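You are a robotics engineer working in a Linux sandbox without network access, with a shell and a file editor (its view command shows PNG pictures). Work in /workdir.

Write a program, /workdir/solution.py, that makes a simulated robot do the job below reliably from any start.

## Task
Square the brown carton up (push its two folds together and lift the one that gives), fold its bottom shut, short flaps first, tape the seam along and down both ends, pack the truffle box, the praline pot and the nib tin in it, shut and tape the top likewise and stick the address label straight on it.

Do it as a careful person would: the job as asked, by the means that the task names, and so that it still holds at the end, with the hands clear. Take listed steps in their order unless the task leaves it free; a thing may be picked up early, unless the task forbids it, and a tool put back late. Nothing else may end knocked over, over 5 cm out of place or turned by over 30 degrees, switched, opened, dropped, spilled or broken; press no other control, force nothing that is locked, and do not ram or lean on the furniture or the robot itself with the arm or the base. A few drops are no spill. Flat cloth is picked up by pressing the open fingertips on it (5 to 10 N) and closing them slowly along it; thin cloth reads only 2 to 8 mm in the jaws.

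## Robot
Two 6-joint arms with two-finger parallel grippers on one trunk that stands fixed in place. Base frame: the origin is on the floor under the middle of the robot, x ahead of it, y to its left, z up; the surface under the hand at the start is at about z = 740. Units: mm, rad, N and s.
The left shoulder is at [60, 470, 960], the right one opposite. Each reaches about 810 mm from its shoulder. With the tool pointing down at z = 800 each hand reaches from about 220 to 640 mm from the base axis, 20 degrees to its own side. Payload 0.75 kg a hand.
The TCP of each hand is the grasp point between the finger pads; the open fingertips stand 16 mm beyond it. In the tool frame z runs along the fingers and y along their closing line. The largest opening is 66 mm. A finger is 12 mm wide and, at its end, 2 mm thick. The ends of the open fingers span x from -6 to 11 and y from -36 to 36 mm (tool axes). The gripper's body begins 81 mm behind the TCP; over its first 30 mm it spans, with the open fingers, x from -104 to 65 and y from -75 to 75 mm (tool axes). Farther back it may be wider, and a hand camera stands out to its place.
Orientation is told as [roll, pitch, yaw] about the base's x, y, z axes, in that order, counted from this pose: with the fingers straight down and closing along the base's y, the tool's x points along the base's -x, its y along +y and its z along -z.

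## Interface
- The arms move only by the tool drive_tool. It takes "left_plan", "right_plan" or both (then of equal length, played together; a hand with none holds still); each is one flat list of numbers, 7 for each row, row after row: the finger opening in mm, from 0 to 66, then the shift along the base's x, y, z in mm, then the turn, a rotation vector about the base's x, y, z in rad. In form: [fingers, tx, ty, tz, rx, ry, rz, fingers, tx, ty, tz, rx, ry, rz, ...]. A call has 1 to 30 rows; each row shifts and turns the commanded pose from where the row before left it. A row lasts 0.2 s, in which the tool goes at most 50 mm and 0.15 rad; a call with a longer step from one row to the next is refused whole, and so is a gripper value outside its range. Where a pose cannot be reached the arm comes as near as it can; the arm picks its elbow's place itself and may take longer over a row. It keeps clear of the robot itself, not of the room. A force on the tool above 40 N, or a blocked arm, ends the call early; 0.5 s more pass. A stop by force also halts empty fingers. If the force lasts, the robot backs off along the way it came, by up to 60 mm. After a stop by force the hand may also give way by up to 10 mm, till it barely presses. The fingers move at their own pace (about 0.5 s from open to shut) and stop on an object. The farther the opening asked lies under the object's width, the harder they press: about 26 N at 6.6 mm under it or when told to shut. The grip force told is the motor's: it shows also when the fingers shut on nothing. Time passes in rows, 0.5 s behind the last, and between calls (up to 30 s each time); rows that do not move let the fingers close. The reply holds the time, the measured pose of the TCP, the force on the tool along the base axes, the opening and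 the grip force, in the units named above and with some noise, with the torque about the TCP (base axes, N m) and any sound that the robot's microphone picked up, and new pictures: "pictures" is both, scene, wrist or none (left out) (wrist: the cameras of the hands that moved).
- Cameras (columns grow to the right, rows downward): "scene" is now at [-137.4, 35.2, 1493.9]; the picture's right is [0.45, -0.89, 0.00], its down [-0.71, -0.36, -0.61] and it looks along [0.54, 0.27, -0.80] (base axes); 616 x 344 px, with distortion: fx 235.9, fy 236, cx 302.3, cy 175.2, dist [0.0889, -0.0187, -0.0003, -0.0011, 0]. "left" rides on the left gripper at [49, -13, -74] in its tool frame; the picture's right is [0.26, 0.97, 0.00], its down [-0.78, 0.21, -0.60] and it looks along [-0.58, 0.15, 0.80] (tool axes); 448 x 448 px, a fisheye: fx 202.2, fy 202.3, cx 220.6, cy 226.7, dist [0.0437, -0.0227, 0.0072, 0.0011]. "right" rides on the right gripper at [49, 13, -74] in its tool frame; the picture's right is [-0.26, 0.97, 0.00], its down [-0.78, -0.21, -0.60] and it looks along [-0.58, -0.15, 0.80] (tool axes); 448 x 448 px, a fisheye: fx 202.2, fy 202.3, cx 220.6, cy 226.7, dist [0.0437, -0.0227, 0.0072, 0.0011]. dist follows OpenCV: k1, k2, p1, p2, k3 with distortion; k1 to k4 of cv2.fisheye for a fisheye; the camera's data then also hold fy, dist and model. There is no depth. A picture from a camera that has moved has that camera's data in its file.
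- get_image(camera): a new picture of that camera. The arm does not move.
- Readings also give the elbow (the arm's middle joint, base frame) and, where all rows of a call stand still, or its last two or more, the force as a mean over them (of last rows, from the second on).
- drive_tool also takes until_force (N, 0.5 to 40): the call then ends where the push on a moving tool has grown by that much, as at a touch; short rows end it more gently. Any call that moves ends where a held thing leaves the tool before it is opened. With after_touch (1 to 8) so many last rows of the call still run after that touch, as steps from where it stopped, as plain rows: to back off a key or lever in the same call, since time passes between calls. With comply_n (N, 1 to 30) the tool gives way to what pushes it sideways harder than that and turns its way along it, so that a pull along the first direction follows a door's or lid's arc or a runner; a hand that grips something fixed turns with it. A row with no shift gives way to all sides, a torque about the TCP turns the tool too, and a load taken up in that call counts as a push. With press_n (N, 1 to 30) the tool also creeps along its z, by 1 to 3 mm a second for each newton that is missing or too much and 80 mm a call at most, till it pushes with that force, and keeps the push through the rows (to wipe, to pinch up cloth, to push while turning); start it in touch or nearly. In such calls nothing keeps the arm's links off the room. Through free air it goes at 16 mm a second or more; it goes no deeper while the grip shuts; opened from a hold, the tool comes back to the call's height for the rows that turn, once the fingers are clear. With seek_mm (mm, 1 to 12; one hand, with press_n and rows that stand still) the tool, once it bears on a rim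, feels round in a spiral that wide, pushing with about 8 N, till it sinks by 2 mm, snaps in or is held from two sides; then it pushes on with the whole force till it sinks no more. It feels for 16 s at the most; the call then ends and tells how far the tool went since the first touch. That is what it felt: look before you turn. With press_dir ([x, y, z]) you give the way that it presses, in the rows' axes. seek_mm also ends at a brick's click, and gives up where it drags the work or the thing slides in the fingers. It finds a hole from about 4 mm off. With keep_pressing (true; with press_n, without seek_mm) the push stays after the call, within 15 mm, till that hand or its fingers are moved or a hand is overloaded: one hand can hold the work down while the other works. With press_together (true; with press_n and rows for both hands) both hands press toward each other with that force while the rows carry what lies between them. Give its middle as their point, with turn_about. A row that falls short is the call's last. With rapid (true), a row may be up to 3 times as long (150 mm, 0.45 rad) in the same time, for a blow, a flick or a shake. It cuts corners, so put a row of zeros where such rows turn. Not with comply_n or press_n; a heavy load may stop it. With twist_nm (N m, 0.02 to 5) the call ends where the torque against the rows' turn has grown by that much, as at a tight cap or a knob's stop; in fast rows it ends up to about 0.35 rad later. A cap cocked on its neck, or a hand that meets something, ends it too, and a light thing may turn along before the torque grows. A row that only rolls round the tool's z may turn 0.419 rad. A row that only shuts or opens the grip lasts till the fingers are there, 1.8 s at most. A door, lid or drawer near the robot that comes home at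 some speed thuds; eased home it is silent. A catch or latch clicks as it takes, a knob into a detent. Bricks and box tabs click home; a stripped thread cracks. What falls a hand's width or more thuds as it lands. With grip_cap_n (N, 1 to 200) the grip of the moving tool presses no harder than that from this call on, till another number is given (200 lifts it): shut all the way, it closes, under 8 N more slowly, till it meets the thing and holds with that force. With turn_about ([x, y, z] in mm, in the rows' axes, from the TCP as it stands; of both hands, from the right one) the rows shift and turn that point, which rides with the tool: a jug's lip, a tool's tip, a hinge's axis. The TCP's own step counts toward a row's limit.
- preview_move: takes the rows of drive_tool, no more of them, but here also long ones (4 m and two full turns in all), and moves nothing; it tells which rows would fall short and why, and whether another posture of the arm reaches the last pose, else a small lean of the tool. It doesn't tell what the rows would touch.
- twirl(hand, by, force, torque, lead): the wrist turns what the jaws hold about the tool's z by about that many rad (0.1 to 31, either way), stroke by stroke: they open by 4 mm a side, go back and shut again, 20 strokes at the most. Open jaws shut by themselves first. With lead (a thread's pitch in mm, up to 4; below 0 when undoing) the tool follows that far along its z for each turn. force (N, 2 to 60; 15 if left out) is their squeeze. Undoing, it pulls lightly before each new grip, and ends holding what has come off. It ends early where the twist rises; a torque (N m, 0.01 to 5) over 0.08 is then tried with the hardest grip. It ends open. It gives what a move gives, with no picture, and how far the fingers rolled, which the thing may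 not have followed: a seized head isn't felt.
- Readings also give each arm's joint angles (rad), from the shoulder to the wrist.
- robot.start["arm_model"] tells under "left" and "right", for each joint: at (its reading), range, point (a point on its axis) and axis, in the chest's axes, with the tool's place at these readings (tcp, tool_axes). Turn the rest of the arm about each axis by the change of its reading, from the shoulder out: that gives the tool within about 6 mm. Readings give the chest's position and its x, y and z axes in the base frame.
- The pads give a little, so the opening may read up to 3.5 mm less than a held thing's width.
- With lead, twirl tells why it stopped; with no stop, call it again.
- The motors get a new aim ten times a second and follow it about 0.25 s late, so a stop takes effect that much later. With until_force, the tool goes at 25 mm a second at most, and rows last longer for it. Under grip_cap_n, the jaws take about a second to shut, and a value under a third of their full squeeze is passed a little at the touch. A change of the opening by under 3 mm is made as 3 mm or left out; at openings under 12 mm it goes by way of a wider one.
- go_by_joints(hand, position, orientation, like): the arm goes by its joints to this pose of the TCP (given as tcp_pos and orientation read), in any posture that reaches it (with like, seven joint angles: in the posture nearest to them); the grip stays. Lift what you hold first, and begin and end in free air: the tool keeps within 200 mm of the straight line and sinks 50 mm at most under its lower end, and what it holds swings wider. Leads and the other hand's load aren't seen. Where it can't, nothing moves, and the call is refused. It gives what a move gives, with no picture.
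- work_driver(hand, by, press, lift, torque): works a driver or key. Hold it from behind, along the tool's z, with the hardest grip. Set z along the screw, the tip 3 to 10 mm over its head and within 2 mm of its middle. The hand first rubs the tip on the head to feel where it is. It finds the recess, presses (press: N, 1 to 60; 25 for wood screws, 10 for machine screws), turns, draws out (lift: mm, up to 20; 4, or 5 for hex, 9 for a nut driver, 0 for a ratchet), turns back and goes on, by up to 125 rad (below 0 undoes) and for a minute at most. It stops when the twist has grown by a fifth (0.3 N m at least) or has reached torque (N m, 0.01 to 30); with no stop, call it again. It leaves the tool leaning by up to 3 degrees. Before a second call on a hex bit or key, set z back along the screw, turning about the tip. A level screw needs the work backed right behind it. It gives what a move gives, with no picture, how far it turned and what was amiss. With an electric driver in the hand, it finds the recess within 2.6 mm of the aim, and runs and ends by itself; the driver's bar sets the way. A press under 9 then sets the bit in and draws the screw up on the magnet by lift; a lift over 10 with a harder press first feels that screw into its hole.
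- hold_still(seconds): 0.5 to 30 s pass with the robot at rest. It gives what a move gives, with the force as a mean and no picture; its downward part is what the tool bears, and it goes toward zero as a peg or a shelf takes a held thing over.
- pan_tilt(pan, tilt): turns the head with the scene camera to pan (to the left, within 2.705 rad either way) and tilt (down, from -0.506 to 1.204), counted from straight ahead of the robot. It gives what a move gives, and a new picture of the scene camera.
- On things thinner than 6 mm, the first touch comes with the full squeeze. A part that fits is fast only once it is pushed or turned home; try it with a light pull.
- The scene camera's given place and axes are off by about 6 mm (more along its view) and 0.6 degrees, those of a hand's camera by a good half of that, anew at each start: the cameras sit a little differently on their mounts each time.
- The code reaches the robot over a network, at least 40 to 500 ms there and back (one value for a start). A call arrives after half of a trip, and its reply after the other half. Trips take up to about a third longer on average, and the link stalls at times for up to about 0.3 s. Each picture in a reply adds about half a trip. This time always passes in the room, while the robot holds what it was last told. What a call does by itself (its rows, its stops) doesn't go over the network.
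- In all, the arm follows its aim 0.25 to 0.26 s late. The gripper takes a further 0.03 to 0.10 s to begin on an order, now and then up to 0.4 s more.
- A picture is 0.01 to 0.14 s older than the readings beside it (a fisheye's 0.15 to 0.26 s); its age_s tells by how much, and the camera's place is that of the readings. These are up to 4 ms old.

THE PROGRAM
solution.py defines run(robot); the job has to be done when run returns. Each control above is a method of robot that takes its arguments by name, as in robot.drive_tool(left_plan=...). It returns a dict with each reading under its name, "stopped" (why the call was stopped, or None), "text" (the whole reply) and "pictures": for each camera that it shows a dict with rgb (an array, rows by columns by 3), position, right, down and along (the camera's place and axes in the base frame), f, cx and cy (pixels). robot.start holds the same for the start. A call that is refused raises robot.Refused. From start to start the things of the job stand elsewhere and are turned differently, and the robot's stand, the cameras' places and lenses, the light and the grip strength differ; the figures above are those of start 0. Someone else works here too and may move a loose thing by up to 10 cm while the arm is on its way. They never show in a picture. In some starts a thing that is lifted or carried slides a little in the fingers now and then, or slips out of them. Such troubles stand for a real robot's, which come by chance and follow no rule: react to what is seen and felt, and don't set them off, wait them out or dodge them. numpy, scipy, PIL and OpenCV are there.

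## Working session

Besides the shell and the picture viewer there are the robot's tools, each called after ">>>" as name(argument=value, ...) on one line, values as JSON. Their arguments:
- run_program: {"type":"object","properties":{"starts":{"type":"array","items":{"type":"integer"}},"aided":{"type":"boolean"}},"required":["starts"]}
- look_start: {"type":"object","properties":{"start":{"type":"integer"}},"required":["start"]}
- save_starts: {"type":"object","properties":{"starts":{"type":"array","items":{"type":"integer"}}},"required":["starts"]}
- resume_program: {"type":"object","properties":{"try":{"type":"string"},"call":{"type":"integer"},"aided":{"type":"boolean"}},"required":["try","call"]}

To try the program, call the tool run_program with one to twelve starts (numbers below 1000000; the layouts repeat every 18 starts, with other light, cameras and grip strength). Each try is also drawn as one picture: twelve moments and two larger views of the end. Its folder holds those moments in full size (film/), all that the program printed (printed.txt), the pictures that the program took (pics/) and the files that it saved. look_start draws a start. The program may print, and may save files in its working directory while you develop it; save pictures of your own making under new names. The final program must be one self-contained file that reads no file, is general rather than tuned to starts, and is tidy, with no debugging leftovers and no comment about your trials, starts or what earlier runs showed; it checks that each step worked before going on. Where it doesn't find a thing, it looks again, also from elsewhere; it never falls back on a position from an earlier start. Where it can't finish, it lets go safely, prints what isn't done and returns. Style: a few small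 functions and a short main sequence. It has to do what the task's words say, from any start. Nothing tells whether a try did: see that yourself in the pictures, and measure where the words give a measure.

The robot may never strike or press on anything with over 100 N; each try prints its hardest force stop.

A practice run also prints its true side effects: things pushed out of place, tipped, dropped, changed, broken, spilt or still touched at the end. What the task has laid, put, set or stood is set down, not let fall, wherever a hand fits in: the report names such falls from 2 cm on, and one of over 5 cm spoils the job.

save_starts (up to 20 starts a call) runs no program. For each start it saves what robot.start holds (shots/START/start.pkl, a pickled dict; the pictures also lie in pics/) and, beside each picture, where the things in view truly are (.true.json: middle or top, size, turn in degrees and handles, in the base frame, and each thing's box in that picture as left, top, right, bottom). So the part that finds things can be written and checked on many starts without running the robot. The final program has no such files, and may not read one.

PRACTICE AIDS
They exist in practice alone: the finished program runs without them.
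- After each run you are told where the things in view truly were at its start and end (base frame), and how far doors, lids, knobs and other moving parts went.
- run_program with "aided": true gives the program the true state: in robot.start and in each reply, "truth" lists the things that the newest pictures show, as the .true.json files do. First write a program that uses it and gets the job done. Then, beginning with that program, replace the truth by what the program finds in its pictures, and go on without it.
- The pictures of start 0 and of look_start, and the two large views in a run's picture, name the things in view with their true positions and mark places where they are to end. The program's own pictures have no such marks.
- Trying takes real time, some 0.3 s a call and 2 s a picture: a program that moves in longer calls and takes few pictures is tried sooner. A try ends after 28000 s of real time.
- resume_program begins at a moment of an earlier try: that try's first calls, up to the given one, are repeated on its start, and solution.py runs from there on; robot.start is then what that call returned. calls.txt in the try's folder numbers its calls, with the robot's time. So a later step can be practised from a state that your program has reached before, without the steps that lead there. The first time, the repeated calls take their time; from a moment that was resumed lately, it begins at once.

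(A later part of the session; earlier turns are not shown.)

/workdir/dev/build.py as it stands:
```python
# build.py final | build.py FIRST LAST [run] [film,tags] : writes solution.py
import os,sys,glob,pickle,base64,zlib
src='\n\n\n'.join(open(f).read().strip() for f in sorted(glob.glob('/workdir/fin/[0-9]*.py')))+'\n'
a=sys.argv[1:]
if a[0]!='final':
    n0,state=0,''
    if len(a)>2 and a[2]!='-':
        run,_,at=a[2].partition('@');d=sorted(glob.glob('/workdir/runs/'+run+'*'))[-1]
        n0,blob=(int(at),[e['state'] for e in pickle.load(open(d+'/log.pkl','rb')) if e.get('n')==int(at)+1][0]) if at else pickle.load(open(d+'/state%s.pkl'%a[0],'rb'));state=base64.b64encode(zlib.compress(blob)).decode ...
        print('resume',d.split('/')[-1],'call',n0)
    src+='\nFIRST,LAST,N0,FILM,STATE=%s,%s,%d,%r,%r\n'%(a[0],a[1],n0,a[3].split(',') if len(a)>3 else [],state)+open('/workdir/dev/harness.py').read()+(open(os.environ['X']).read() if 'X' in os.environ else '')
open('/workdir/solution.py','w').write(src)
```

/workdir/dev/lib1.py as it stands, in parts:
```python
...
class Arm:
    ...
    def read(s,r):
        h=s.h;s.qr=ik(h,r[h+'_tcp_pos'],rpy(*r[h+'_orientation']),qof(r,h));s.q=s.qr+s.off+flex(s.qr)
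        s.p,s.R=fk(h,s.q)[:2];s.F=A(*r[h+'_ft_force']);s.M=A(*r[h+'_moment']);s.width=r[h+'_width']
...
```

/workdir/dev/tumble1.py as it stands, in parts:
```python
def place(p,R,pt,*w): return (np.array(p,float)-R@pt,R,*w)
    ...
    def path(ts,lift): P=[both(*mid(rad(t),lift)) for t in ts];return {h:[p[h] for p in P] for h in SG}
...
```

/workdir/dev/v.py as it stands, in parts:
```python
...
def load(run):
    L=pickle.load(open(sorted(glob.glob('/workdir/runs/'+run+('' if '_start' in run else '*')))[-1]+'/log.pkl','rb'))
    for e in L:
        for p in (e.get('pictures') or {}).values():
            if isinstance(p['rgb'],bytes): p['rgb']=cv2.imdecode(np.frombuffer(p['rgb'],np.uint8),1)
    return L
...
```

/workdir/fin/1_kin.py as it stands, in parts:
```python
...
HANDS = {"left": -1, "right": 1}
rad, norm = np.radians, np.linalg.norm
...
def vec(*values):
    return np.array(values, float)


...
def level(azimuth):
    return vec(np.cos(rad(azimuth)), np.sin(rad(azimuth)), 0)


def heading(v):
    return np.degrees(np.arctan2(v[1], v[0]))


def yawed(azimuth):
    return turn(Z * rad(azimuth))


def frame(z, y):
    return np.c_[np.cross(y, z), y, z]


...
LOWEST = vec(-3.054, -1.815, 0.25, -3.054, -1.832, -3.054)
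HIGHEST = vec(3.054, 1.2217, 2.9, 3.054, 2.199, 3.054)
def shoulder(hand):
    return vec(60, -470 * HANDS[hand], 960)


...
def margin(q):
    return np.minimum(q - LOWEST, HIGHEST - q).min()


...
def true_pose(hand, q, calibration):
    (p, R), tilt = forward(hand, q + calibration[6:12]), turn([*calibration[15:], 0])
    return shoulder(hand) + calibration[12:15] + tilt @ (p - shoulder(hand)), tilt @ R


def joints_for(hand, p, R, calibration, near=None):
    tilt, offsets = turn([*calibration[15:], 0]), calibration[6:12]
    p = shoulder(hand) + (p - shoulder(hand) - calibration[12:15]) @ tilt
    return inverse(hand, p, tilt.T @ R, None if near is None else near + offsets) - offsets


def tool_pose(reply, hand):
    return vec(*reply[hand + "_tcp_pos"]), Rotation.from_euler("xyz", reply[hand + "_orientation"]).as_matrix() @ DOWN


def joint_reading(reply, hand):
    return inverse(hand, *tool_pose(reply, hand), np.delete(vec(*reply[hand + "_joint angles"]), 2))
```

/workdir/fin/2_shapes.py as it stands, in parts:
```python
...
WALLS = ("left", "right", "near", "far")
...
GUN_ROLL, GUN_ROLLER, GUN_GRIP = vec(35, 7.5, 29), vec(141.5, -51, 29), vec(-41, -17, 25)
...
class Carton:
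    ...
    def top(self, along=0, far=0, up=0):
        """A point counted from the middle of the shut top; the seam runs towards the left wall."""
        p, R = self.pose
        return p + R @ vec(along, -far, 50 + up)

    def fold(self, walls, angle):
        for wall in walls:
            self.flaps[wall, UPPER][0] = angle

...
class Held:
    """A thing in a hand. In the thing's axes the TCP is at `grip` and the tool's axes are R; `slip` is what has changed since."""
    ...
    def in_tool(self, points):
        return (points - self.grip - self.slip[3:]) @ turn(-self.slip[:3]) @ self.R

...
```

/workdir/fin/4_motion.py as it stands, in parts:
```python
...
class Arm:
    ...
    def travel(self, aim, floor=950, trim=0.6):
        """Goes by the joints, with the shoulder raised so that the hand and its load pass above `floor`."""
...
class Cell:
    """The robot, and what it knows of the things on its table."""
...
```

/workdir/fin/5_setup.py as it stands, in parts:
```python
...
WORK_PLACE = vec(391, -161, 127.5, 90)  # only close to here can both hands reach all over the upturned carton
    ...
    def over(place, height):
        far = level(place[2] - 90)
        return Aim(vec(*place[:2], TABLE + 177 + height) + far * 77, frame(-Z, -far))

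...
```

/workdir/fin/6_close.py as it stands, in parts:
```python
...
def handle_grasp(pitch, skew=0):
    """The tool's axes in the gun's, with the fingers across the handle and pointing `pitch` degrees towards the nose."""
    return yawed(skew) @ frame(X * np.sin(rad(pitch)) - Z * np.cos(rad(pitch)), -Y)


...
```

```bash
cd /workdir; cat > dev/gunpath.py <<'E'
exec(open('/workdir/dev/v.py').read())
START=pickle.load(open('/workdir/shots/0/start.pkl','rb'))
class Fake:
    Refused=ZeroDivisionError
f=Fake();f.start=dict(START);c=Cell(f)
c.carton.place[:]=WORK_PLACE;c.carton.standing=True;c.carton.fold(WALLS,90)
c.gun.place[:]=[float(x) for x in sys.argv[1:4]]
r=c.right;gun=Held(r,c.gun,GUN_GRIP,handle_grasp(53),50);r.holding=gun
t=level(c.carton.place[2])
def aim(along,up,rake): return gun.aim(GUN_ROLLER,c.carton.top(along,0,up),frame(np.cross(Z,t),-t)@yawed(-rake))
def play(c,tracks,hold,trim,**o):
    for a,tr in tracks.items():
        for i,(q,w,p) in enumerate(tr):
            P,R=true_pose(a.hand,q,a.calibration);G=R@gun.R.T;cen=P+R@gun.in_tool(Z*29)
            if i%2==0 or i==len(tr)-1: print(i,P.round(),'gun',cen.round(),'nose',G[:,0].round(2),'up',G[:,2].round(2),q.round(2))
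        a.aim=q
Cell.play=play
a=aim(-164,100,10);r.aim=joints_for('right',a.p,a.R,r.calibration)
r.travel(gun.over(c.gun.place-Y*60,80),c.carton.top()[2]+50)
E
python3 dev/gunpath.py 491 -495 23
```

```text
0 [ 537. -345. 1176.] gun [ 538. -353. 1132.] nose [-0.14  0.2  -0.97] up [-0.82 -0.57  0.01] [ 0.06  0.19  1.08  0.5   1.4  -0.42]
2 [ 544. -356. 1153.] gun [ 539. -358. 1109.] nose [-0.21  0.33 -0.92] up [-0.88 -0.47  0.03] [ 0.01  0.2   1.17  0.59  1.36 -0.34]
4 [ 546. -368. 1142.] gun [ 538. -364. 1098.] nose [-0.23  0.46 -0.86] up [-0.93 -0.36  0.05] [-0.04  0.18  1.25  0.67  1.31 -0.26]
6 [ 547. -381. 1130.] gun [ 536. -371. 1088.] nose [-0.22  0.58 -0.78] up [-0.96 -0.25  0.09] [-0.09  0.17  1.34  0.75  1.26 -0.18]
8 [ 549. -396. 1115.] gun [ 537. -380. 1076.] nose [-0.2   0.7  -0.68] up [-0.98 -0.14  0.15] [-0.13  0.16  1.42  0.83  1.22 -0.1 ]
10 [ 551. -413. 1097.] gun [ 538. -390. 1061.] nose [-0.16  0.81 -0.57] up [-0.97 -0.02  0.23] [-0.18  0.16  1.51  0.92  1.17 -0.02]
12 [ 552. -431. 1079.] gun [ 539. -402. 1047.] nose [-0.08  0.89 -0.45] up [-0.94  0.08  0.33] [-0.23  0.16  1.6   1.    1.12  0.06]
14 [ 549. -450. 1067.] gun [ 539. -416. 1040.] nose [ 0.03  0.94 -0.34] up [-0.89  0.17  0.42] [-0.28  0.15  1.68  1.08  1.07  0.14]
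16 [ 545. -470. 1056.] gun [ 539. -432. 1035.] nose [ 0.15  0.96 -0.22] up [-0.82  0.25  0.51] [-0.33  0.13  1.77  1.17  1.03  0.22]
18 [ 539. -492. 1046.] gun [ 537. -450. 1030.] nose [ 0.29  0.95 -0.12] up [-0.74  0.3   0.6 ] [-0.38  0.11  1.85  1.25  0.98  0.3 ]
20 [ 530. -513. 1035.] gun [ 535. -470. 1024.] nose [ 0.43  0.9  -0.02] up [-0.65  0.33  0.69] [-0.43  0.09  1.94  1.33  0.93  0.39]
22 [ 519. -535. 1024.] gun [ 530. -493. 1018.] nose [0.57 0.82 0.06] up [-0.55  0.33  0.77] [-0.48  0.07  2.02  1.41  0.88  0.47]
24 [ 506. -557. 1014.] gun [ 523. -516. 1013.] nose [0.7  0.7  0.12] up [-0.45  0.31  0.84] [-0.53  0.04  2.11  1.49  0.84  0.54]
26 [ 489. -576. 1017.] gun [ 513. -538. 1020.] nose [0.8  0.57 0.17] up [-0.39  0.28  0.88] [-0.57 -0.02  2.18  1.57  0.79  0.62]
28 [ 470. -593. 1022.] gun [ 499. -560. 1029.] nose [0.88 0.42 0.22] up [-0.35  0.25  0.91] [-0.61 -0.09  2.26  1.64  0.75  0.69]
30 [ 473. -596.  964.] gun [ 503. -564.  970.] nose [0.9  0.4  0.15] up [-0.24  0.17  0.96] [-0.62  0.05  2.26  1.65  0.75  0.69]
32 [ 470. -594.  904.] gun [ 501. -562.  909.] nose [0.92 0.39 0.08] up [-0.12  0.08  0.99] [-0.62  0.19  2.26  1.65  0.75  0.69]
34 [ 460. -587.  845.] gun [ 491. -555.  849.] nose [ 0.92  0.39 -0.  ] up [0. 0. 1.] [-0.62  0.34  2.26  1.65  0.75  0.69]
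```

```bash
cd /workdir; python3 dev/build.py 0 5 - && python3 -m py_compile solution.py && echo ok
```

```text
ok
```

>>> run_program(starts=[113], aided=true)

```text
start 113: the program ran to its end; ended at 828 s after 377 calls; force stops 0; side effects: none; picture: runs/094_start113/film.png
truly, at the start (base frame, mm): truffle box middle [505.0, 219.0, 757.0], turned 112.0 degrees; brown carton inside top [465.0, -53.0, 818.0], turned -90.0 degrees; praline pot middle [396.0, 134.0, 773.0], turned 70.0 degrees; nib tin middle [405.0, 275.0, 776.0], turned -57.0 degrees; address label middle [680.0, 174.0, 815.0], turned -54.0 degrees; brown carton front bottom flap middle [421.0, -53.0, 742.0], turned to 0.0 degrees (shut 90.0, open 0.0); brown carton left bottom flap middle [425.0, -18.0, 748.0], turned to 0.0 degrees (shut 90.0, open 0.0); brown carton back bottom flap middle [422.0, -203.0, 751.0], turned to 0.0 degrees (shut 90.0, open 0.0); brown carton left wall middle [507.0, -18.0, 748.0], turned to 2.0 degrees (shut 90.0, open 0.0); brown carton back wall middle [508.0, -203.0, 751.0], turned to 178.0 degrees (shut 90.0, open 0.0); brown carton left top flap middle [589.0, -17.0, 748.0], turned to 0.0 degrees (shut 90.0, open 0.0); brown carton front top flap middle [594.0, -52.0, 742.0], turned to 0.0 degrees (shut 90.0, open 0.0); brown carton back top flap middle [594.0, -202.0, 751.0], turned to 0.0 degrees (shut 90.0, open 0.0)
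truly, at the end (base frame, mm): brown carton middle [340.0, -202.0, 864.0], turned -52.0 degrees; truffle box middle [505.0, 219.0, 757.0], turned 112.0 degrees; brown carton inside top [400.0, -155.0, 906.0], turned -52.0 degrees; praline pot middle [396.0, 134.0, 773.0], turned 70.0 degrees; nib tin middle [405.0, 275.0, 776.0], turned -57.0 degrees; address label middle [680.0, 174.0, 815.0], turned -54.0 degrees; brown carton right bottom flap middle [449.0, -214.0, 908.0], turned to 89.9 degrees (shut 90.0, open 0.0); brown carton front bottom flap middle [370.0, -179.0, 912.0], turned to 90.2 degrees (shut 90.0, open 0.0); brown carton right wall middle [472.0, -245.0, 864.0], turned to 87.6 degrees (shut 90.0, open 0.0); brown carton back bottom flap middle [434.0, -135.0, 912.0], turned to 90.2 degrees (shut 90.0, open 0.0); brown carton left bottom flap middle [355.0, -100.0, 908.0], turned to 89.9 degrees (shut 90.0, open 0.0); brown carton front top flap middle [341.0, -202.0, 778.0], turned to 1.0 degrees (shut 90.0, open 0.0); brown carton right top flap middle [471.0, -244.0, 782.0], turned to 0.6 degrees (shut 90.0, open 0.0); brown carton back wall middle [464.0, -112.0, 864.0], turned to 92.4 degrees (shut 90.0, open 0.0); brown carton left wall middle [333.0, -69.0, 864.0], turned to 87.6 degrees (shut 90.0, open 0.0)
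truly, parts that move: brown carton front bottom flap turns from 90 (shut) to 0 (open) degrees: 0 at the start, 0 to 90.3 on the way, 90.2 at the end; brown carton left bottom flap turns from 90 (shut) to 0 (open) degrees: 0 at the start, 0 to 147.3 on the way, 89.9 at the end; brown carton back bottom flap turns from 90 (shut) to 0 (open) degrees: 0 at the start, 0 to 90.3 on the way, 90.2 at the end; brown carton left wall turns from 90 (shut) to 0 (open) degrees: 2 at the start, 2 to 135 on the way, 87.6 at the end; brown carton back wall turns from 90 (shut) to 0 (open) degrees: 178 at the start, 45 to 178 on the way, 92.4 at the end; brown carton left top flap turns from 90 (shut) to 0 (open) degrees: 0 at the start, 0 to 0 on the way, -0 at the end; brown carton front top flap turns from 90 (shut) to 0 (open) degrees: 0 at the start, -0.2 to 4.2 on the way, 1 at the end; brown carton back top flap turns from 90 (shut) to 0 (open) degrees: 0 at the start, -0.5 to 1.5 on the way, -0 at the end
Trouble with taping the bottom: the right arm cannot reach its aim.
```

```bash
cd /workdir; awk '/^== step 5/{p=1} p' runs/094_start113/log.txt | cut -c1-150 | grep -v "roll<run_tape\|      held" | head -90
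```

```text
== step 5 taping the bottom call 175 cpu 12
176 travel<pick_up R[579,-474,838] e[-3,0,-2] F[-6,0,1] w50.5 
177 travel<pick_up R[579,-474,836] e[-3,0,-4] F[-7,-1,2] w50.5 
  178 fit r tape gun [620,-462,-6] q 58 err [-1.7 -2.   0.3] z769
179 pick_up<take_gun R[577,-473,809] e[-1,2,-1] F[2,0,4] w50.5 
  180 fit r tape gun [620,-462,-7] q 55 err [-1.8 -1.6 -0.5] z769
181 pick_up<take_gun R[578,-475,792] e[0,-1,-1] F[2,0,4] w50.5 
182 pick_up<take_gun R[576,-474,763] e[-2,0,-2] F[-3,0,3] w50.5 
183 pick_up<take_gun R[577,-472,764] e[0,2,-1] F[-1,0,3] w22.0 
184 take_gun<tape_seam R[580,-471,824] e[2,3,-1] F[2,0,-9] w21.7 
186 travel<come_to L[396,-145,984] e[3,2,-1] F[-4,10,0] w66.1 
  187 fit s carton [406,-162,129,93] q 97 err [-0.1 -2.   0.5  5.2] z864
188 hold_down<tape_seam L[395,-145,965] e[2,1,3] F[1,-2,3] w66.1 
189 hold_down<tape_seam L[393,-145,931] e[0,1,3] F[0,1,16] w66.1 
  190 fit s carton [405,-162,129,93] q 102 err [-1.  -1.5  0.7  5.5] z864
191 travel<run_tape R[553,-423,1182] e[1,3,11] F[-7,2,-9] w21.7 
192 travel<run_tape R[620,-415,1044] e[3,1,15] F[-6,2,-3] w21.7 
   >> heard: rip
   >> heard: rip, rip
   >> heard: rip
   >> heard: rip, rip
215 run_tape<tape_seam L[375,-122,970] e[1,1,-4] F[5,-11,-1] w66.1 
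216 hold_down<run_tape L[413,-66,960] e[0,1,-3] F[-8,7,0] w0.0 
217 hold_down<run_tape L[416,-64,931] e[2,2,3] F[1,0,19] w0.0 
   >> heard: rip, rip
   >> heard: rip, rip
   >> heard: rip
   >> heard: rip
   >> heard: rip
   >> heard: rip, snap
255 travel<run_tape R[505,-264,1220] e[21,-1,1] F[-8,-3,-9] w22.0 
256 travel<run_tape R[575,-334,1190] e[22,2,2] F[-9,1,-9] w22.0 
257 run_tape<tape_seam L[416,-64,968] e[2,2,-5] F[2,-1,-4] w0.0 
258 travel<park L[320,431,1065] e[0,1,5] F[4,-1,2] w0.0 
259 travel<set_down R[616,-471,1013] e[17,1,0] F[1,0,0] w22.0 
260 travel<set_down R[588,-535,842] e[13,-2,-2] F[-1,2,0] w22.0 
    ~~~~~~~~~^^^^^^^^^^^^^^^^^^^^^^^^^^^^^^^^^^^^^^^^^^^^^^^^^^^^^^^^^^^^^^^^^^^^^^^^^^
  File "solution.py", line 713, in play
    require(min(margin(q) for q, *_ in track) > 0, f"the {arm.hand} arm cannot reach its aim")
    ~~~~~~~^^^^^^^^^^^^^^^^^^^^^^^^^^^^^^^^^^^^^^^^^^^^^^^^^^^^^^^^^^^^^^^^^^^^^^^^^^^^^^^^^^^
  File "solution.py", line 25, in require
    raise Trouble(complaint)
<run_path>.Trouble: the right arm cannot reach its aim

262 manages<stand_back L[319,433,1066] e[1,1,1] F[2,-2,1] w30.0 
263 travel<park L[322,430,1056] e[2,0,-4] F[0,0,4] w30.0 
264 travel<set_down R[519,-562,1199] e[2,-2,6] F[8,0,-2] w22.0 
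265 travel<set_down R[569,-480,1094] e[-1,-1,5] F[9,1,-5] w22.0 
266 travel<set_down R[570,-470,839] e[-2,-1,-3] F[0,-1,-1] w22.0 
267 set_down<put_back R[570,-468,783] e[-2,1,-3] F[-6,0,0] w22.0 
268 set_down<put_back R[572,-468,770] e[0,2,0] F[-4,0,1] w22.0 
269 set_down<put_back R[570,-468,761] e[-2,1,-3] F[-6,0,7] w22.0 
270 set_down<put_back R[570,-468,760] e[-2,1,-3] F[-1,1,-1] w49.8 
271 set_down<put_back R[572,-468,842] e[0,1,-1] F[5,1,-6] w49.8 
272 manages<stand_back R[572,-469,843] e[0,0,1] F[2,1,-6] w65.7 
273 travel<park R[317,-432,1069] e[-3,-2,9] F[4,0,1] w65.7 
  274 fit s carton [405,-160,128,93] q 95 err [ 0.4 -1.9  0.2  5.2] z864
  274 fit s carton [406,-160,128,93] q 56 err [ 1.  -1.9 -0.2  5.4] z864
  274 fit s carton [406,-161,129,92] q 66 err [ 1.3 -2.9  1.   4. ] z864
  274 fit s carton [405,-159,128,93] q 68 err [ 0.2 -1.5 -0.1  5.7] z864
  274 fit s carton [405,-159,128,93] q 86 err [-0.2 -1.4 -0.1  6. ] z864
  274 fit s carton [406,-160,128,93] q 95 err [ 0.5 -1.9  0.2  5.2] z864
== step 5 taping the bottom call 274 cpu 22
275 travel<pick_up R[577,-474,843] e[0,-4,3] F[-3,0,2] w49.8 
  276 fit r tape gun [622,-460,-12] q 55 err [ 0.3 -0.4  0.3] z769
277 pick_up<take_gun R[577,-469,808] e[-2,0,-2] F[-3,0,3] w49.8 
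  278 fit r tape gun [621,-461,-12] q 48 err [-1.4 -1.  -0.2] z769
279 pick_up<take_gun R[577,-469,793] e[0,0,0] F[1,0,3] w49.8 
280 pick_up<take_gun R[578,-469,765] e[1,0,0] F[-2,1,2] w49.8 
281 pick_up<take_gun R[578,-469,764] e[1,0,-1] F[1,0,4] w22.4 
282 take_gun<tape_seam R[577,-467,823] e[0,2,-2] F[1,0,-11] w22.0 
284 travel<come_to L[393,-147,981] e[0,-3,-3] F[-4,8,-1] w66.1 
  285 fit s carton [405,-160,129,93] q 94 err [ 0.2 -1.7  0.3  5.1] z864
286 hold_down<tape_seam L[393,-145,961] e[1,-1,-1] F[2,0,3] w66.1 
287 hold_down<tape_seam L[392,-143,931] e[0,1,3] F[2,-6,18] w66.1 
  288 fit s carton [405,-160,129,93] q 96 err [ 0.4 -1.6  0.3  5.3] z864
289 travel<run_tape R[550,-421,1179] e[-1,4,9] F[-6,1,-8] w21.7 
290 travel<run_tape R[616,-410,1043] e[1,4,14] F[-5,1,-2] w21.7 
   >> heard: rip
   >> heard: rip, rip
   >> heard: rip
   >> heard: rip, rip
313 run_tape<tape_seam L[376,-118,969] e[2,2,-4] F[5,-11,-1] w66.1 
314 hold_down<run_tape L[415,-63,960] e[1,1,-2] F[-7,6,0] w0.0 
315 hold_down<run_tape L[418,-61,931] e[4,3,3] F[2,-2,20] w0.0 
   >> heard: rip, rip
   >> heard: rip, rip
   >> heard: rip
   >> heard: rip
   >> heard: rip
```

```bash
cd /workdir; python3 - <<'E'
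exec(open('dev/v.py').read())
L=load('094')
for e in L:
    if e.get('n') in (176,177,179,181,182,184,191,259,260,261,264,265,266,267,269,275,280) and 'right_tcp_pos' in e:
        q=joint_reading(e,'right');p,R=tool_pose(e,'right');print(e['n'],e['tag'],q,'span %.0f'%norm(p-R[:,2]*200-shoulder('right')),'tilt %.0f az %.0f'%(np.degrees(np.arccos(-R[2,2])),heading(R[:,2])))
print(pickle.loads([e for e in L if e.get('n')==261][0]['state'])['cal']['right'])
E
awk '/^== step 5/{p=1} p' runs/094_start113/log.txt | cut -c1-150 | grep -A2 "^260 \|^184 "; tail -22 runs/094_start113/log.txt | cut -c1-150
```

```text
176 travel<pick_up [ 0.08  0.48  1.74 -0.44  0.48 -2.48] span 433 tilt 30 az -19
177 travel<pick_up [ 0.08  0.48  1.75 -0.44  0.47 -2.48] span 433 tilt 29 az -19
179 pick_up<take_gun [ 0.07  0.53  1.78 -0.48  0.37 -2.44] span 425 tilt 30 az -15
181 pick_up<take_gun [ 0.07  0.57  1.79 -0.58  0.32 -2.33] span 423 tilt 31 az -16
182 pick_up<take_gun [ 0.07  0.63  1.79 -0.66  0.27 -2.24] span 423 tilt 30 az -15
184 take_gun<tape_seam [ 0.07  0.5   1.79 -0.46  0.36 -2.45] span 424 tilt 31 az -14
191 travel<run_tape [-0.14  0.01  1.48  0.81  0.99 -1.33] span 485 tilt 58 az 38
259 travel<set_down [-0.05  0.28  1.51  0.25  0.7   1.72] span 480 tilt 40 az 12
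260 travel<set_down [-0.12  0.51  1.65  0.05  0.54  2.93] span 452 tilt 26 az -3
264 travel<set_down [-0.03 -0.26  1.88 -1.06  0.39  1.49] span 403 tilt 77 az -22
265 travel<set_down [ 0.1  -0.05  2.04 -2.25  0.31 -0.55] span 365 tilt 78 az -8
266 travel<set_down [ 0.12  0.44  2.06 -2.28  0.32 -0.67] span 362 tilt 51 az -11
267 set_down<put_back [ 0.12  0.6   2.05 -2.55  0.43 -0.36] span 365 tilt 51 az -11
269 set_down<put_back [ 0.11  0.66  2.03 -2.63  0.47 -0.27] span 368 tilt 51 az -10
275 travel<pick_up [ 0.08  0.46  1.79 -0.48  0.43 -2.42] span 424 tilt 32 az -17
280 pick_up<take_gun [ 0.09  0.64  1.79 -0.77  0.27 -2.09] span 423 tilt 31 az -16
[-0.    0.   -0.    4.98  1.07  5.69 -0.02 -0.    0.    0.04  0.01 -0.03  0.13 -1.9  -0.55  0.01  0.  ]
184 take_gun<tape_seam R[580,-471,824] e[2,3,-1] F[2,0,-9] w21.7 
      held [6] slip [0,-1,1,-1,0,-2] roller [-508,-25,-152] vs truth [8,8,-55]
      held [40] slip [0,-8,5,0,0,-4] roller [-505,-40,-129] vs truth [11,-8,-35]
--
260 travel<set_down R[588,-535,842] e[13,-2,-2] F[-1,2,0] w22.0 
      held [33] slip [0,-23,-5,-2,0,3] roller [-556,-21,-83] vs truth [-17,10,57]
      held [43] slip [0,-22,-6,-1,0,2] roller [-557,-18,-84] vs truth [-17,12,56]
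357 travel<run_tape R[521,-329,1220] e[-10,-4,-1] F[-8,-2,-9] w22.0 
358 travel<run_tape R[544,-339,1189] e[-10,-4,1] F[-7,0,-9] w22.0 
359 run_tape<tape_seam L[416,-63,968] e[1,2,-5] F[2,-3,-4] w0.0 
360 travel<park L[318,430,1065] e[-2,0,5] F[4,-1,2] w0.0 
361 travel<set_down R[591,-551,1010] e[-1,-6,0] F[8,-3,-7] w22.0 
362 travel<set_down R[578,-551,838] e[-2,-6,-4] F[-1,0,-1] w22.0 
      held [100] slip [0,-1,2,-3,0,-2] roller [-522,-44,-95] vs truth [3,2,-2]
364 set_down<put_back R[579,-547,784] e[1,-2,-2] F[1,0,0] w22.0 
365 set_down<put_back R[579,-544,769] e[0,1,-2] F[-4,1,1] w22.0 
366 set_down<put_back R[576,-544,761] e[-3,2,-3] F[-5,1,7] w22.0 
367 set_down<put_back R[576,-543,761] e[-3,2,-3] F[-2,0,0] w49.8 
368 set_down<put_back R[577,-545,843] e[-2,0,-1] F[7,-3,-5] w49.8 
  369 fit s carton [402,-158,129,93] q 96 err [ 0.3 -1.3  0.3  5.7] z864 flaps [89,82] bbf=90 fbf=90
    tape scene [85,75,75,77,78,78,78,77,80,81,80,80,83,84,81]
371 travel<check_tape L[285,-11,944] e[1,-2,0] F[-2,5,1] w66.1 
    tape left [114,88,86,93,78,83,93,84,88,80,81,11,0]
373 travel<park L[319,432,1065] e[-1,2,5] F[4,-2,2] w66.1 
374 travel<check_tape R[552,-293,966] e[7,0,2] F[-11,0,0] w65.7 
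375 travel<check_tape R[519,-307,943] e[-2,-1,-1] F[-12,-2,-2] w65.7 
    tape right [81,66,65,62,72,54,55,51,57,56,58,33,5]
377 travel<park R[319,-431,1068] e[-1,-1,8] F[5,0,4] w65.7 
== end call 377 cpu 25
```

```bash
cd /workdir; python3 dev/build.py 0 9 - && python3 -m py_compile solution.py && echo ok; awk '/^== step 5/{p=1} p' runs/094_start113/log.txt | grep "held" | awk '{print $2,$4}' | sed -n '1,14p;36,52p' | tr '\n' ' '
```

```text
ok
[6] [0,-1,1,-1,0,-2] [40] [0,-8,5,0,0,-4] [100] [0,-20,0,1,0,-2] [100] [0,-18,0,0,0,-1] [100] [0,-18,0,0,0,-1] [100] [0,-18,1,0,0,-2] [100] [0,-18,1,0,0,-2] [100] [0,-18,1,-1,0,-2] [100] [0,-18,2,0,0,-1] [100] [0,-18,2,0,0,-1] [103] [0,-17,1,0,0,-2] [103] [0,-17,1,0,0,-2] [100] [0,-17,1,0,0,-2] [103] [0,-18,1,0,0,-2] [43] [0,-22,-6,-1,0,2] [41] [0,-32,-8,-2,1,4] [100] [0,-2,1,-5,0,-3] [42] [0,-7,4,1,0,-3] [100] [0,-17,0,2,0,-1] [35] [0,-15,-2,0,0,1] [100] [0,-6,0,0,0,-2] [100] [0,-6,1,-1,0,-2] [100] [0,-6,0,-1,0,-2] [100] [0,-6,0,-1,0,-2] [100] [0,-6,1,-1,0,-2] [100] [0,-6,2,-1,0,-2] [100] [0,-6,2,-1,0,-2] [100] [0,-5,1,-1,0,-2] [98] [0,-5,1,-1,0,-3] [100] [0,-5,1,-1,0,-3] [100] [0,-6,1,0,0,-3] 
```

>>> run_program(starts=[110], aided=true)

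```text
start 110: the program ran to its end; ended at 894 s after 430 calls; force stops 0; side effects: none; picture: runs/095_start110/film.png
truly, at the start (base frame, mm): truffle box middle [585.0, 83.0, 757.0], turned -62.0 degrees; brown carton inside top [469.0, -113.0, 818.0], turned -89.0 degrees; praline pot middle [472.0, 274.0, 773.0], turned 31.0 degrees; nib tin middle [414.0, 148.0, 776.0], turned 168.0 degrees; address label middle [616.0, 263.0, 815.0], turned -122.0 degrees; label feeder middle [638.0, 249.0, 777.0], turned -122.0 degrees; brown carton left bottom flap middle [429.0, -79.0, 748.0], turned to 0.0 degrees (shut 90.0, open 0.0); brown carton front bottom flap middle [425.0, -114.0, 742.0], turned to 0.0 degrees (shut 90.0, open 0.0); brown carton left wall middle [511.0, -78.0, 748.0], turned to 2.0 degrees (shut 90.0, open 0.0); brown carton back bottom flap middle [427.0, -264.0, 751.0], turned to 0.0 degrees (shut 90.0, open 0.0); brown carton left top flap middle [594.0, -77.0, 748.0], turned to 0.0 degrees (shut 90.0, open 0.0); brown carton back wall middle [514.0, -263.0, 751.0], turned to 178.0 degrees (shut 90.0, open 0.0)
truly, at the end (base frame, mm): brown carton middle [455.0, -120.0, 790.0], turned -56.0 degrees; truffle box middle [408.0, -182.0, 763.0], turned -147.0 degrees; praline pot middle [406.0, -122.0, 780.0], turned -16.0 degrees; nib tin middle [348.0, -161.0, 783.0], turned -65.0 degrees; address label middle [616.0, 263.0, 815.0], turned -122.0 degrees; brown carton back top flap middle [332.0, -212.0, 876.0], turned to 0.2 degrees (shut 90.0, open 0.0); brown carton right top flap middle [457.0, -258.0, 872.0], turned to 0.0 degrees (shut 90.0, open 0.0); brown carton right wall middle [457.0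, -259.0, 790.0], turned to 87.6 degrees (shut 90.0, open 0.0); brown carton back wall middle [332.0, -212.0, 790.0], turned to 92.4 degrees (shut 90.0, open 0.0); brown carton front top flap middle [455.0, -121.0, 876.0], turned to 0.4 degrees (shut 90.0, open 0.0); brown carton right bottom flap middle [434.0, -228.0, 746.0], turned to 89.9 degrees (shut 90.0, open 0.0); red tape gun middle [559.0, -501.0, 769.0], turned 17.0 degrees; brown carton left top flap middle [330.0, -74.0, 872.0], turned to -0.0 degrees (shut 90.0, open 0.0); brown carton front bottom flap middle [424.0, -142.0, 742.0], turned to 90.2 degrees (shut 90.0, open 0.0)
truly, parts that move: brown carton left bottom flap turns from 90 (shut) to 0 (open) degrees: 0 at the start, 0 to 146 on the way, 89.9 at the end; brown carton front bottom flap turns from 90 (shut) to 0 (open) degrees: 0 at the start, 0 to 90.3 on the way, 90.2 at the end; brown carton left wall turns from 90 (shut) to 0 (open) degrees: 2 at the start, 2 to 135 on the way, 87.6 at the end; brown carton back bottom flap turns from 90 (shut) to 0 (open) degrees: 0 at the start, 0 to 90.3 on the way, 90.2 at the end; brown carton left top flap turns from 90 (shut) to 0 (open) degrees: 0 at the start, 0 to 0 on the way, -0 at the end; brown carton back wall turns from 90 (shut) to 0 (open) degrees: 178 at the start, 45 to 178 on the way, 92.4 at the end; brown carton front top flap turns from 90 (shut) to 0 (open) degrees: 0 at the start, 0 to 3.8 on the way, 0.4 at the end; brown carton back top flap turns from 90 (shut) to 0 (open) degrees: 0 at the start, -2.1 to 2.1 on the way, 0.2 at the end
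```

```bash
cd /workdir; cat > dev/tight.py <<'E'
# tight.py RUN... : smallest joint margins / reach seen at the ends of calls
exec(open('/workdir/dev/v.py').read())
for pat in sys.argv[1:]:
  for d in sorted(glob.glob('/workdir/runs/'+pat+'*')):
    if not os.path.exists(d+'/log.pkl'): continue
    W={};step=0
    for e in pickle.load(open(d+'/log.pkl','rb')):
        if 'step' in e: step=e['step'];continue
        if e['call']!='drive_tool': continue
        for h in HANDS:
            q=joint_reading(e,h);p,R=tool_pose(e,h);m=np.minimum(q-LOWEST,HIGHEST-q);sp=norm(p-R[:,2]*200-shoulder(h))
            for k,v in (('q%d'%(m.argmin()+1),100*m.min()),('q5lo',100*abs(q[4])-10),('span',606-sp)):
                if v<float(os.environ.get('M',8)) and v<W.get((step,h[0],k),(99,))[0]: W[step,h[0],k]=(v,e['n'],e['tag'].split('<')[0])
    print(os.path.basename(d),*['s%d%s%s=%.0f(%d %s)'%(*k,*v) for k,v in W.items()])
E
python3 dev/tight.py 095 094 090 091; awk '/^== step 9/{p=1} p' runs/095_start110/log.txt | cut -c1-120 | head -70
```

```text
095_start110 s7rq5lo=6(336 set_down)
094_start113
090_start44
090_start46
090_start47 s10lq5lo=8(440 fold_short_flaps)
090_start48
090_start53
090_start57 s7rq5lo=7(333 set_down) s10lq5lo=8(458 fold_short_flaps)
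090_start58
090_start60 s7rq5lo=3(339 set_down) s10lq5lo=3(440 fold_short_flaps)
091_start56 s7rq5lo=5(345 set_down)
091_start59 s6rq2=4(289 carry)
091_start63 s6rq2=8(292 carry) s7rq5lo=4(350 set_down)
091_start69 s6rq2=7(278 carry)
== step 9 packing the nib tin call 385 cpu 25
  386 fit s carton [392,-165,125,88] q 97 err [-1.9  0.8  0.3  0.3] z790
  387 fit s nib tin [414,148,0] q 86 err [0.  0.4 0. ] z776
388 travel<pick_up L[417,148,879] e[3,0,2] F[-3,4,1] w65.9 
  389 fit l nib tin [414,149,0] q 79 err [0.4 0.9 0. ] z776
390 pick_up<stow L[415,149,848] e[1,0,1] F[0,0,3] w65.9 
  391 fit l nib tin [415,149,0] q 78 err [0.7 1.4 0. ] z776
392 pick_up<stow L[414,150,830] e[0,0,0] F[1,-1,3] w65.9 
393 pick_up<stow L[414,149,801] e[0,0,-1] F[1,-1,3] w65.9 
394 pick_up<stow L[414,149,801] e[-1,0,-1] F[1,-2,4] w53.0 
395 lift_clear<stow L[414,150,890] e[-1,0,-2] F[0,-1,-6] w53.0 
      held [92] slip [0,3,-1,-1,0,-3] vs truth [0,0,1] tilt 0
397 travel<set_down L[370,80,898] e[0,0,1] F[-4,7,-1] w53.0 
      held [102] slip [0,2,0,-1,0,1] vs truth [1,0,1] tilt 0
399 set_down<hand_over L[370,82,847] e[0,2,-1] F[-1,1,2] w53.0 
400 set_down<hand_over L[370,79,825] e[0,-1,0] F[0,-1,1] w53.0 
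401 set_down<hand_over L[369,79,810] e[-1,-1,0] F[0,-1,3] w53.0 
402 set_down<hand_over L[370,79,805] e[0,-1,2] F[-2,1,6] w53.0 
403 set_down<hand_over L[369,79,803] e[-1,-1,0] F[0,0,2] w65.9 
404 set_down<hand_over L[369,79,899] e[-1,-1,1] F[1,-1,-4] w65.9 
405 travel<park L[320,431,1068] e[0,1,8] F[4,-1,1] w65.9 
  406 fit s nib tin [371,79,0] q 88 err [0.9 0.4 0. ] z776
407 travel<pick_up R[369,81,876] e[-2,1,-1] F[-7,-12,0] w65.9 
  408 fit r nib tin [369,80,0] q 89 err [-1.5  0.5  0. ] z776
409 pick_up<stow R[369,80,847] e[1,0,0] F[0,1,2] w65.9 
  410 fit r nib tin [368,79,0] q 92 err [-2.   0.1  0. ] z776
411 pick_up<stow R[367,80,831] e[-1,0,1] F[2,2,3] w65.9 
412 pick_up<stow R[369,79,802] e[1,0,0] F[0,2,2] w65.9 
413 pick_up<stow R[367,77,798] e[-1,-2,-4] F[-7,-11,2] w53.3 
414 lift_clear<stow R[367,78,884] e[-1,-1,-8] F[1,0,-5] w53.3 
      held [100] slip [1,-2,0,2,-1,-6] vs truth [-4,0,2] tilt 0
  416 fit s carton [392,-165,125,88] q 90 err [-1.3  1.2  0.2  0.9] z790
417 travel<set_down R[359,-114,998] e[2,0,2] F[9,9,0] w53.3 
418 travel<set_down R[348,-156,1000] e[1,0,3] F[8,8,-1] w53.3 
      held [131] slip [0,2,0,0,-1,-5] vs truth [0,2,1] tilt 1
420 set_down<stow R[348,-156,958] e[1,-1,3] F[1,1,2] w53.3 
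421 set_down<stow R[348,-156,905] e[1,0,0] F[1,0,3] w53.3 
422 set_down<stow R[346,-157,854] e[-1,-1,-1] F[-2,-2,1] w53.3 
423 set_down<stow R[347,-156,832] e[0,0,0] F[1,1,2] w53.3 
424 set_down<stow R[347,-156,817] e[0,0,0] F[-1,0,2] w53.3 
425 set_down<stow R[348,-156,810] e[0,0,0] F[1,1,2] w53.3 
426 set_down<stow R[348,-156,810] e[0,0,0] F[2,2,2] w65.9 
427 set_down<stow R[346,-156,1005] e[-1,0,0] F[0,0,-4] w65.9 
428 travel<is_packed R[347,-155,1007] e[0,1,2] F[0,-1,-4] w65.9 
430 travel<park R[319,-430,1067] e[-1,0,7] F[5,2,4] w65.9 
== end call 430 cpu 28
```

```bash
cd /workdir; cat > dev/seq.py <<'E'
import sys,glob,os
d=sys.argv[1];a,b=map(int,sys.argv[2:4])
C=[l.split() for l in open(d+'/calls.txt')]
P=[os.path.basename(f)[:-4] for f in sorted(glob.glob(d+'/pics/*.png'),key=lambda f:int(os.path.basename(f).split('_')[0]))]
I=[c for c in C if c[-1]=='get_image'];P=P[-len(I):];M={c[0]:p for c,p in zip(I,P)}
t=0;o=[]
for c in C:
    if a<=int(c[0])<=b: o.append('%s:%s'%(c[0],M.get(c[0],'%.1f'%(float(c[1])-t))))
    t=float(c[1])
print(*o)
E
python3 dev/seq.py runs/093_start110 380 470; echo; python3 dev/seq.py runs/095_start110 384 430
```

```text
380:419_scene 381:6.6 382:421_right 383:2.1 384:2.0 385:2.2 386:1.7 387:1.8 388:1.6 389:1.6 390:4.4 391:1.1 392:431_right 393:3.2 394:433_scene 395:434_scene 396:4.2 397:436_left 398:1.7 399:438_left 400:1.6 401:2.2 402:2.2 403:3.0 404:443_left 405:2.5 406:445_left 407:2.2 408:1.6 409:1.6 410:1.6 411:1.9 412:1.2 413:1.0 414:1.2 415:5.0 416:455_scene 417:456_scene 418:6.4 419:458_right 420:6.2 421:460_scene 422:5.0 423:462_left 424:4.6 425:464_scene 426:5.5 427:466_right 428:1.7 429:468_right 430:1.5 431:2.2 432:2.2 433:3.0 434:473_right 435:474_scene 436:6.8 437:3.0 438:477_right 439:2.2 440:2.2 441:2.2 442:1.6 443:1.8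 444:1.6 445:1.7 446:4.4 447:1.0 448:487_right 449:6.3 450:6.6 451:1.4 452:6.1 453:493_scene 454:1.3 455:1.6 456:2.3 457:2.8 458:1.7 459:1.6 460:2.6 461:1.2 462:1.4 463:1.2 464:1.8 465:5.0 466:506_scene 467:3.1 468:2.2 469:1.2 470:1.7

384:423_right 385:3.3 386:425_scene 387:426_scene 388:4.2 389:428_left 390:1.8 391:430_left 392:1.5 393:2.2 394:2.2 395:3.0 396:435_left 397:2.4 398:437_left 399:2.1 400:1.7 401:1.8 402:1.6 403:1.6 404:2.6 405:4.3 406:445_scene 407:5.5 408:447_right 409:1.8 410:449_right 411:1.5 412:2.2 413:2.3 414:3.0 415:454_right 416:455_scene 417:8.6 418:2.1 419:458_right 420:2.1 421:2.2 422:2.2 423:1.6 424:1.9 425:1.6 426:1.6 427:4.4 428:1.0 429:468_right 430:6.3
```

```bash
cd /workdir; cat fin/5_setup.py | sed -n 1,75p; cat fin/8_label.py; cat dev/ed.py
```

```text
# ---------------------------------------------------------------- getting to know the scene and the arms

def survey(cell):
    cell.robot.pan_tilt(pan=0.0, tilt=0.95)
    for arm in cell.arms:
        arm.park()
    cell.find(cell.carton)


def viewpoints(arm, carton, random):
    """Poses from which the hand's camera sees the flat carton, with the wrist in all kinds of postures."""
    corners, aims = np.vstack(carton.solids()), []
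    while len(aims) < 9:
        p = carton.pose[0] + random.uniform((-220, -200, 130), (150, 200, 270)) - Y * 60 * HANDS[arm.hand]
        aim = Aim(p, lean(*random.uniform((-180, 0, -180), (180, 85, 180))), 66)
        rays, roll = unit((corners - p) @ aim.R - vec(49, 0, -74)), abs(inverse(arm.hand, p, aim.R)[3])
        in_view = (rays @ vec(-0.58, -0.15 * HANDS[arm.hand], 0.8) > 0.5) & (rays[:, 0] > -0.4)
        if (in_view.mean() > 0.6 and np.digitize(roll, (0.8, 1.8)) == len(aims) % 3 and arm.ease(aim) > 20
                and p[0] < 640 and (p - aim.R[:, 2] * HAND)[0] > 200 and arm.points(aim)[:, 2].min() > 870):
            aims.append(aim)
    return sorted(aims, key=lambda aim: inverse(arm.hand, aim.p, aim.R)[3])


def calibrate(cell):
    """The flat carton serves as the pattern from which the cameras' mounts and the joints' offsets are learned."""
    carton, views = cell.carton, []
    for calibration in cell.calibrations.values():
        calibration[:] = 0
    cell.track(carton)
    for arm in cell.arms:
        for aim in viewpoints(arm, carton, cell.random):
            arm.travel(aim, floor=880)
            cell.wait(0.5)
            views.append(cell.look(arm.hand))
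        arm.park()
    views.append(cell.look("scene"))
    unknowns = [(calibration, np.zeros(17), CAMERA_SPREAD if camera == "scene" else ARM_SPREAD)
                for camera, calibration in cell.calibrations.items()]
    shares = adjust(views, carton, unknowns + [(carton.place, carton.place.copy(), carton.spread)], (30, 20, 10, 5, 3, 2, 2))
    require(shares.min() > 0.6, "the pictures of the carton do not agree")
    cell.edge = views[-1].table_edge()
    for thing in cell.others:
        cell.find(thing)


# ---------------------------------------------------------------- squaring the carton up and standing it on end

def left_fold(place):
    return vec(*place[:2], TABLE + 4) + level(place[2]) * (110 + 75 * np.cos(rad(place[3])))


def right_fold(fold, yaw, corner):
    return fold - level(yaw) * (220 + 150 * np.cos(rad(corner))) + Z * 150 * np.sin(rad(corner))


def opening_room(cell, place):
    """The room that the hands have beside the folds of the flat carton at a place."""
    fold, along, yaw = left_fold(place), level(place[2]), place[2]
    return min(cell.left.ease(tips(fold + along * 14 - Z * 4, lean(yaw + 180, 2)), cell.others),
               cell.right.ease(tips(right_fold(fold, yaw, 0) - along * 12 + Z * 4, lean(yaw, 26)), cell.others))


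def drag_into_place(cell):
    """Slides the flat carton under the fingertips to where both hands have room at its folds. It only turns while it slides."""
    right, carton = cell.right, cell.carton
    target = max(grid(range(380, 431, 10), range(-230, -149, 10), (86, 90, 94, 98), [2]),
                 key=lambda place: min(opening_room(cell, place), 25) - norm((place[:3] - (405, -170, 90)) * (1, 0.5, 3)) / 15)
    for tolerance in (14, 18, 24, 30):
        cell.track(carton)
        if norm((carton.place - target)[:3] * (1, 1, 3)) < tolerance and opening_room(cell, carton.place) > 3:
            return

        def on(place, height, force=0):
            return tips(vec(*place[:2], TABLE + 11 + height), lean(place[2] - 90, 5), 66, -Z * force)

# ---------------------------------------------------------------- the label

Pinch = namedtuple("Pinch", "skew roll")


def on_label(pinch, point, yaw, tilt, opening=None):
    """The fingers lie above and below a label that points towards `yaw`, and come from `pinch.skew` degrees aside."""
    return Aim(point, yawed(yaw) @ turn(Y * rad(90 - tilt)) @ lean(pinch.skew, 90, pinch.roll), opening)


def laying(carton, pinch, along, up, tilt):
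    return on_label(pinch, carton.top(along, 30, up), carton.place[2] + 180, tilt)


def take_label(cell):
    """Pinches the label where it overhangs its feeder and draws it off. Returns the pinch."""
    left, label, carton = cell.left, cell.label, cell.carton

    def taking(pinch, back, up=0, away=0):
        point = label.at(vec(-55 - away, 0, 77 + up) - level(pinch.skew) * back)
        return on_label(pinch, point, label.place[2], 72, 24 * (away == 0))

    def room(pinch):
        return min(10, *[left.ease(taking(pinch, *stop), [carton]) for stop in ((0,), (50,), (0, 12, 45), (0, 50, 90))],
                   *[left.ease(laying(carton, pinch, *stop)) for stop in ((60, 125, 72), (55, 13, 64), (100, 90, 64))])

    cell.track(carton)
    cell.track(label)
    pinch = max([Pinch(skew, roll) for skew in sorted(range(-45, 31, 5), key=abs) for roll in (90, -90)], key=room)
    left.travel(taking(pinch, 50, 25), floor=880)
    require(cell.track(label) < 15, "the label has moved")
    fit(cell.look("left"), label)
    left.move(taking(pinch, 26), step=10)
    left.move(taking(pinch, 0), step=5)
    left.grip(0, grip_cap_n=200)
    left.move([taking(pinch, 0, up, away) for up, away in ((4, 15), (12, 45), (50, 90))], step=5, trim=0)
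    left.shift(Z * 60, step=10)
    require(cell.look("scene").shows("white", label.at(label.patches["white"])) < 0.5, "the label is still on its feeder")
    cell.label_taken = True
    return pinch


def lay_label(cell):
    """The left hand lowers the label till its drooping end lies on the far long flap; the right one presses it on."""
    left, right, carton = cell.left, cell.right, cell.carton

    def press(along, up, force=0):
        return tips(carton.top(along, 30, up), lean(carton.place[2], 28), 44, -Z * force)

    pinch = take_label(cell)
    cell.track(carton)
    left.travel(laying(carton, pinch, 60, 125, 72), floor=975)
    come_to(cell, lambda: {right: press(-80, 70)})
    left.move(laying(carton, pinch, 44, 80, 72))
    for stop in ((44, 62, 72), (46, 48, 72), (52, 32, 70), (55, 20, 66), (55, 13, 64)):
        left.move(laying(carton, pinch, *stop), step=5)
    for along in (-44, -15, 15, 45):
        right.move(press(along, 14), step=8)
        right.move(press(along, 4, 7), step=3, hold=3, trim=0)
        right.move(press(along, 16), step=4, hold=0, trim=0)
        if along == -15:
            left.grip(10)
            left.move([laying(carton, pinch, *stop) for stop in ((70, 18, 64), (100, 30, 64))], step=4, trim=0)
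            left.shift(Z * 60)
            left.park(floor=900)
    right.park(floor=900)


def stick_label(cell):
    carton, stuck = cell.carton, address_label(100)
    if not cell.label_taken:
        lay_label(cell)
    cell.track(carton)
    stuck.place[:] = *carton.top(0, 30)[:2], carton.place[2]
    del stuck.patches["dark"]
    require(fit(cell.look("scene"), stuck) > 0.4, "the label does not lie flat on the carton")
    require(abs(stuck.place[2] - carton.place[2]) < 6, "the label is not straight")
def sub(f,a,b):
    f='/workdir/fin/'+{1:'1_kin',2:'2_shapes',3:'3_vision',4:'4_motion',5:'5_setup',6:'6_close',7:'7_pack',8:'8_label',9:'9_main'}[f]+'.py' if isinstance(f,int) else f
    s=open(f).read();assert s.count(a)==1,(s.count(a),a);open(f,'w').write(s.replace(a,b))
```

```bash
cd /workdir; cat > dev/gunmap.py <<'E'
exec(open('/workdir/dev/v.py').read())
class Fake: start=pickle.load(open('/workdir/shots/0/start.pkl','rb'))
c=Cell(Fake());r=c.right
for pitch in (30,37,44,53):
  print('pitch',pitch,'(cols yaw -30..30)')
  for x in (450,510,570,600,630,660):
    o=[]
    for y in (-470,-530):
      for yaw in range(-30,31,10):
        h=Held(r,c.gun,GUN_GRIP,handle_grasp(pitch),50);Q=[joints_for('right',*h.over(vec(x,y,yaw),z)[:2],r.calibration) for z in (0,25,50,80)]
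        o.append('%3.0f'%min(min(100*margin(q)*np.sin(q[4]),100*q[4]-20) for q in Q))
      o.append(' |')
    print(x,*o)
E
python3 dev/gunmap.py
```

```text
pitch 30 (cols yaw -30..30)
450  14   4 -10 -17  -3   8  18  |   5  -8 -18  -5   7  16  26  |
510  13   2 -10 -17  -4   6  18  |   5  -7 -19  -7   4  16  28  |
570  17   4  -8 -13  -3  10  23  |   8  -4 -13  -6   6  19  29  |
600  20   8  -3  -7   1  14  25  |  13   1  -6  -2   9  22  28  |
630  23  13   3  -0   7  19  24  |  18   7   1   4  14  23  26  |
660  23  19  10  -1  14  20  23  |  20  14   1  10  18  21  23  |
pitch 37 (cols yaw -30..30)
450  18  10  -5 -11   2  16  24  |  12  -3 -12  -0  15  23  32  |
510  22   9  -7 -16  -0  14  25  |  12  -3 -20  -4  10  23  33  |
570  20   7  -8 -17  -2  12  24  |  12  -3 -18  -7   7  20  30  |
600  20   7  -8 -17  -2  11  24  |  12  -2 -17  -8   6  20  27  |
630  22   7  -8 -17  -3  12  23  |  13  -2 -17  -9   7  20  25  |
660  21   9  -5 -12   0  15  21  |  16   1 -11  -5   9  19  22  |
pitch 44 (cols yaw -30..30)
450  20  13   9   0  11  17  26  |  14  10  -3  11  17  26  36  |
510  29  17   6   0   9  22  35  |  20   8  -4   6  18  32  38  |
570  29  13  -2  -8   3  18  30  |  18   3  -9  -2  13  28  32  |
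600  27  12  -4 -13   1  17  26  |  18   2 -13  -5  12  25  28  |
630  24  12  -5 -17   1  16  23  |  18   2 -16  -6  10  22  25  |
660  21  11  -6 -17  -0  16  21  |  18   2 -15  -7   9  19  22  |
pitch 53 (cols yaw -30..30)
450  22  15  12  -0  14  20  29  |  17  13  -4  14  20  29  40  |
510  33  25  14  -1  23  30  40  |  27  20  -6  18  28  38  42  |
570  37  30  14  -1  22  32  35  |  33  21  -2  15  28  34  34  |
600  33  26  14  -1  18  29  30  |  30  19  -0  14  24  30  30  |
630  28  22  11  -0  13  25  26  |  27  14   1   9  20  25  26  |
660  24  20   6   0   9  21  22  |  22  11   0   3  16  21  22  |
```

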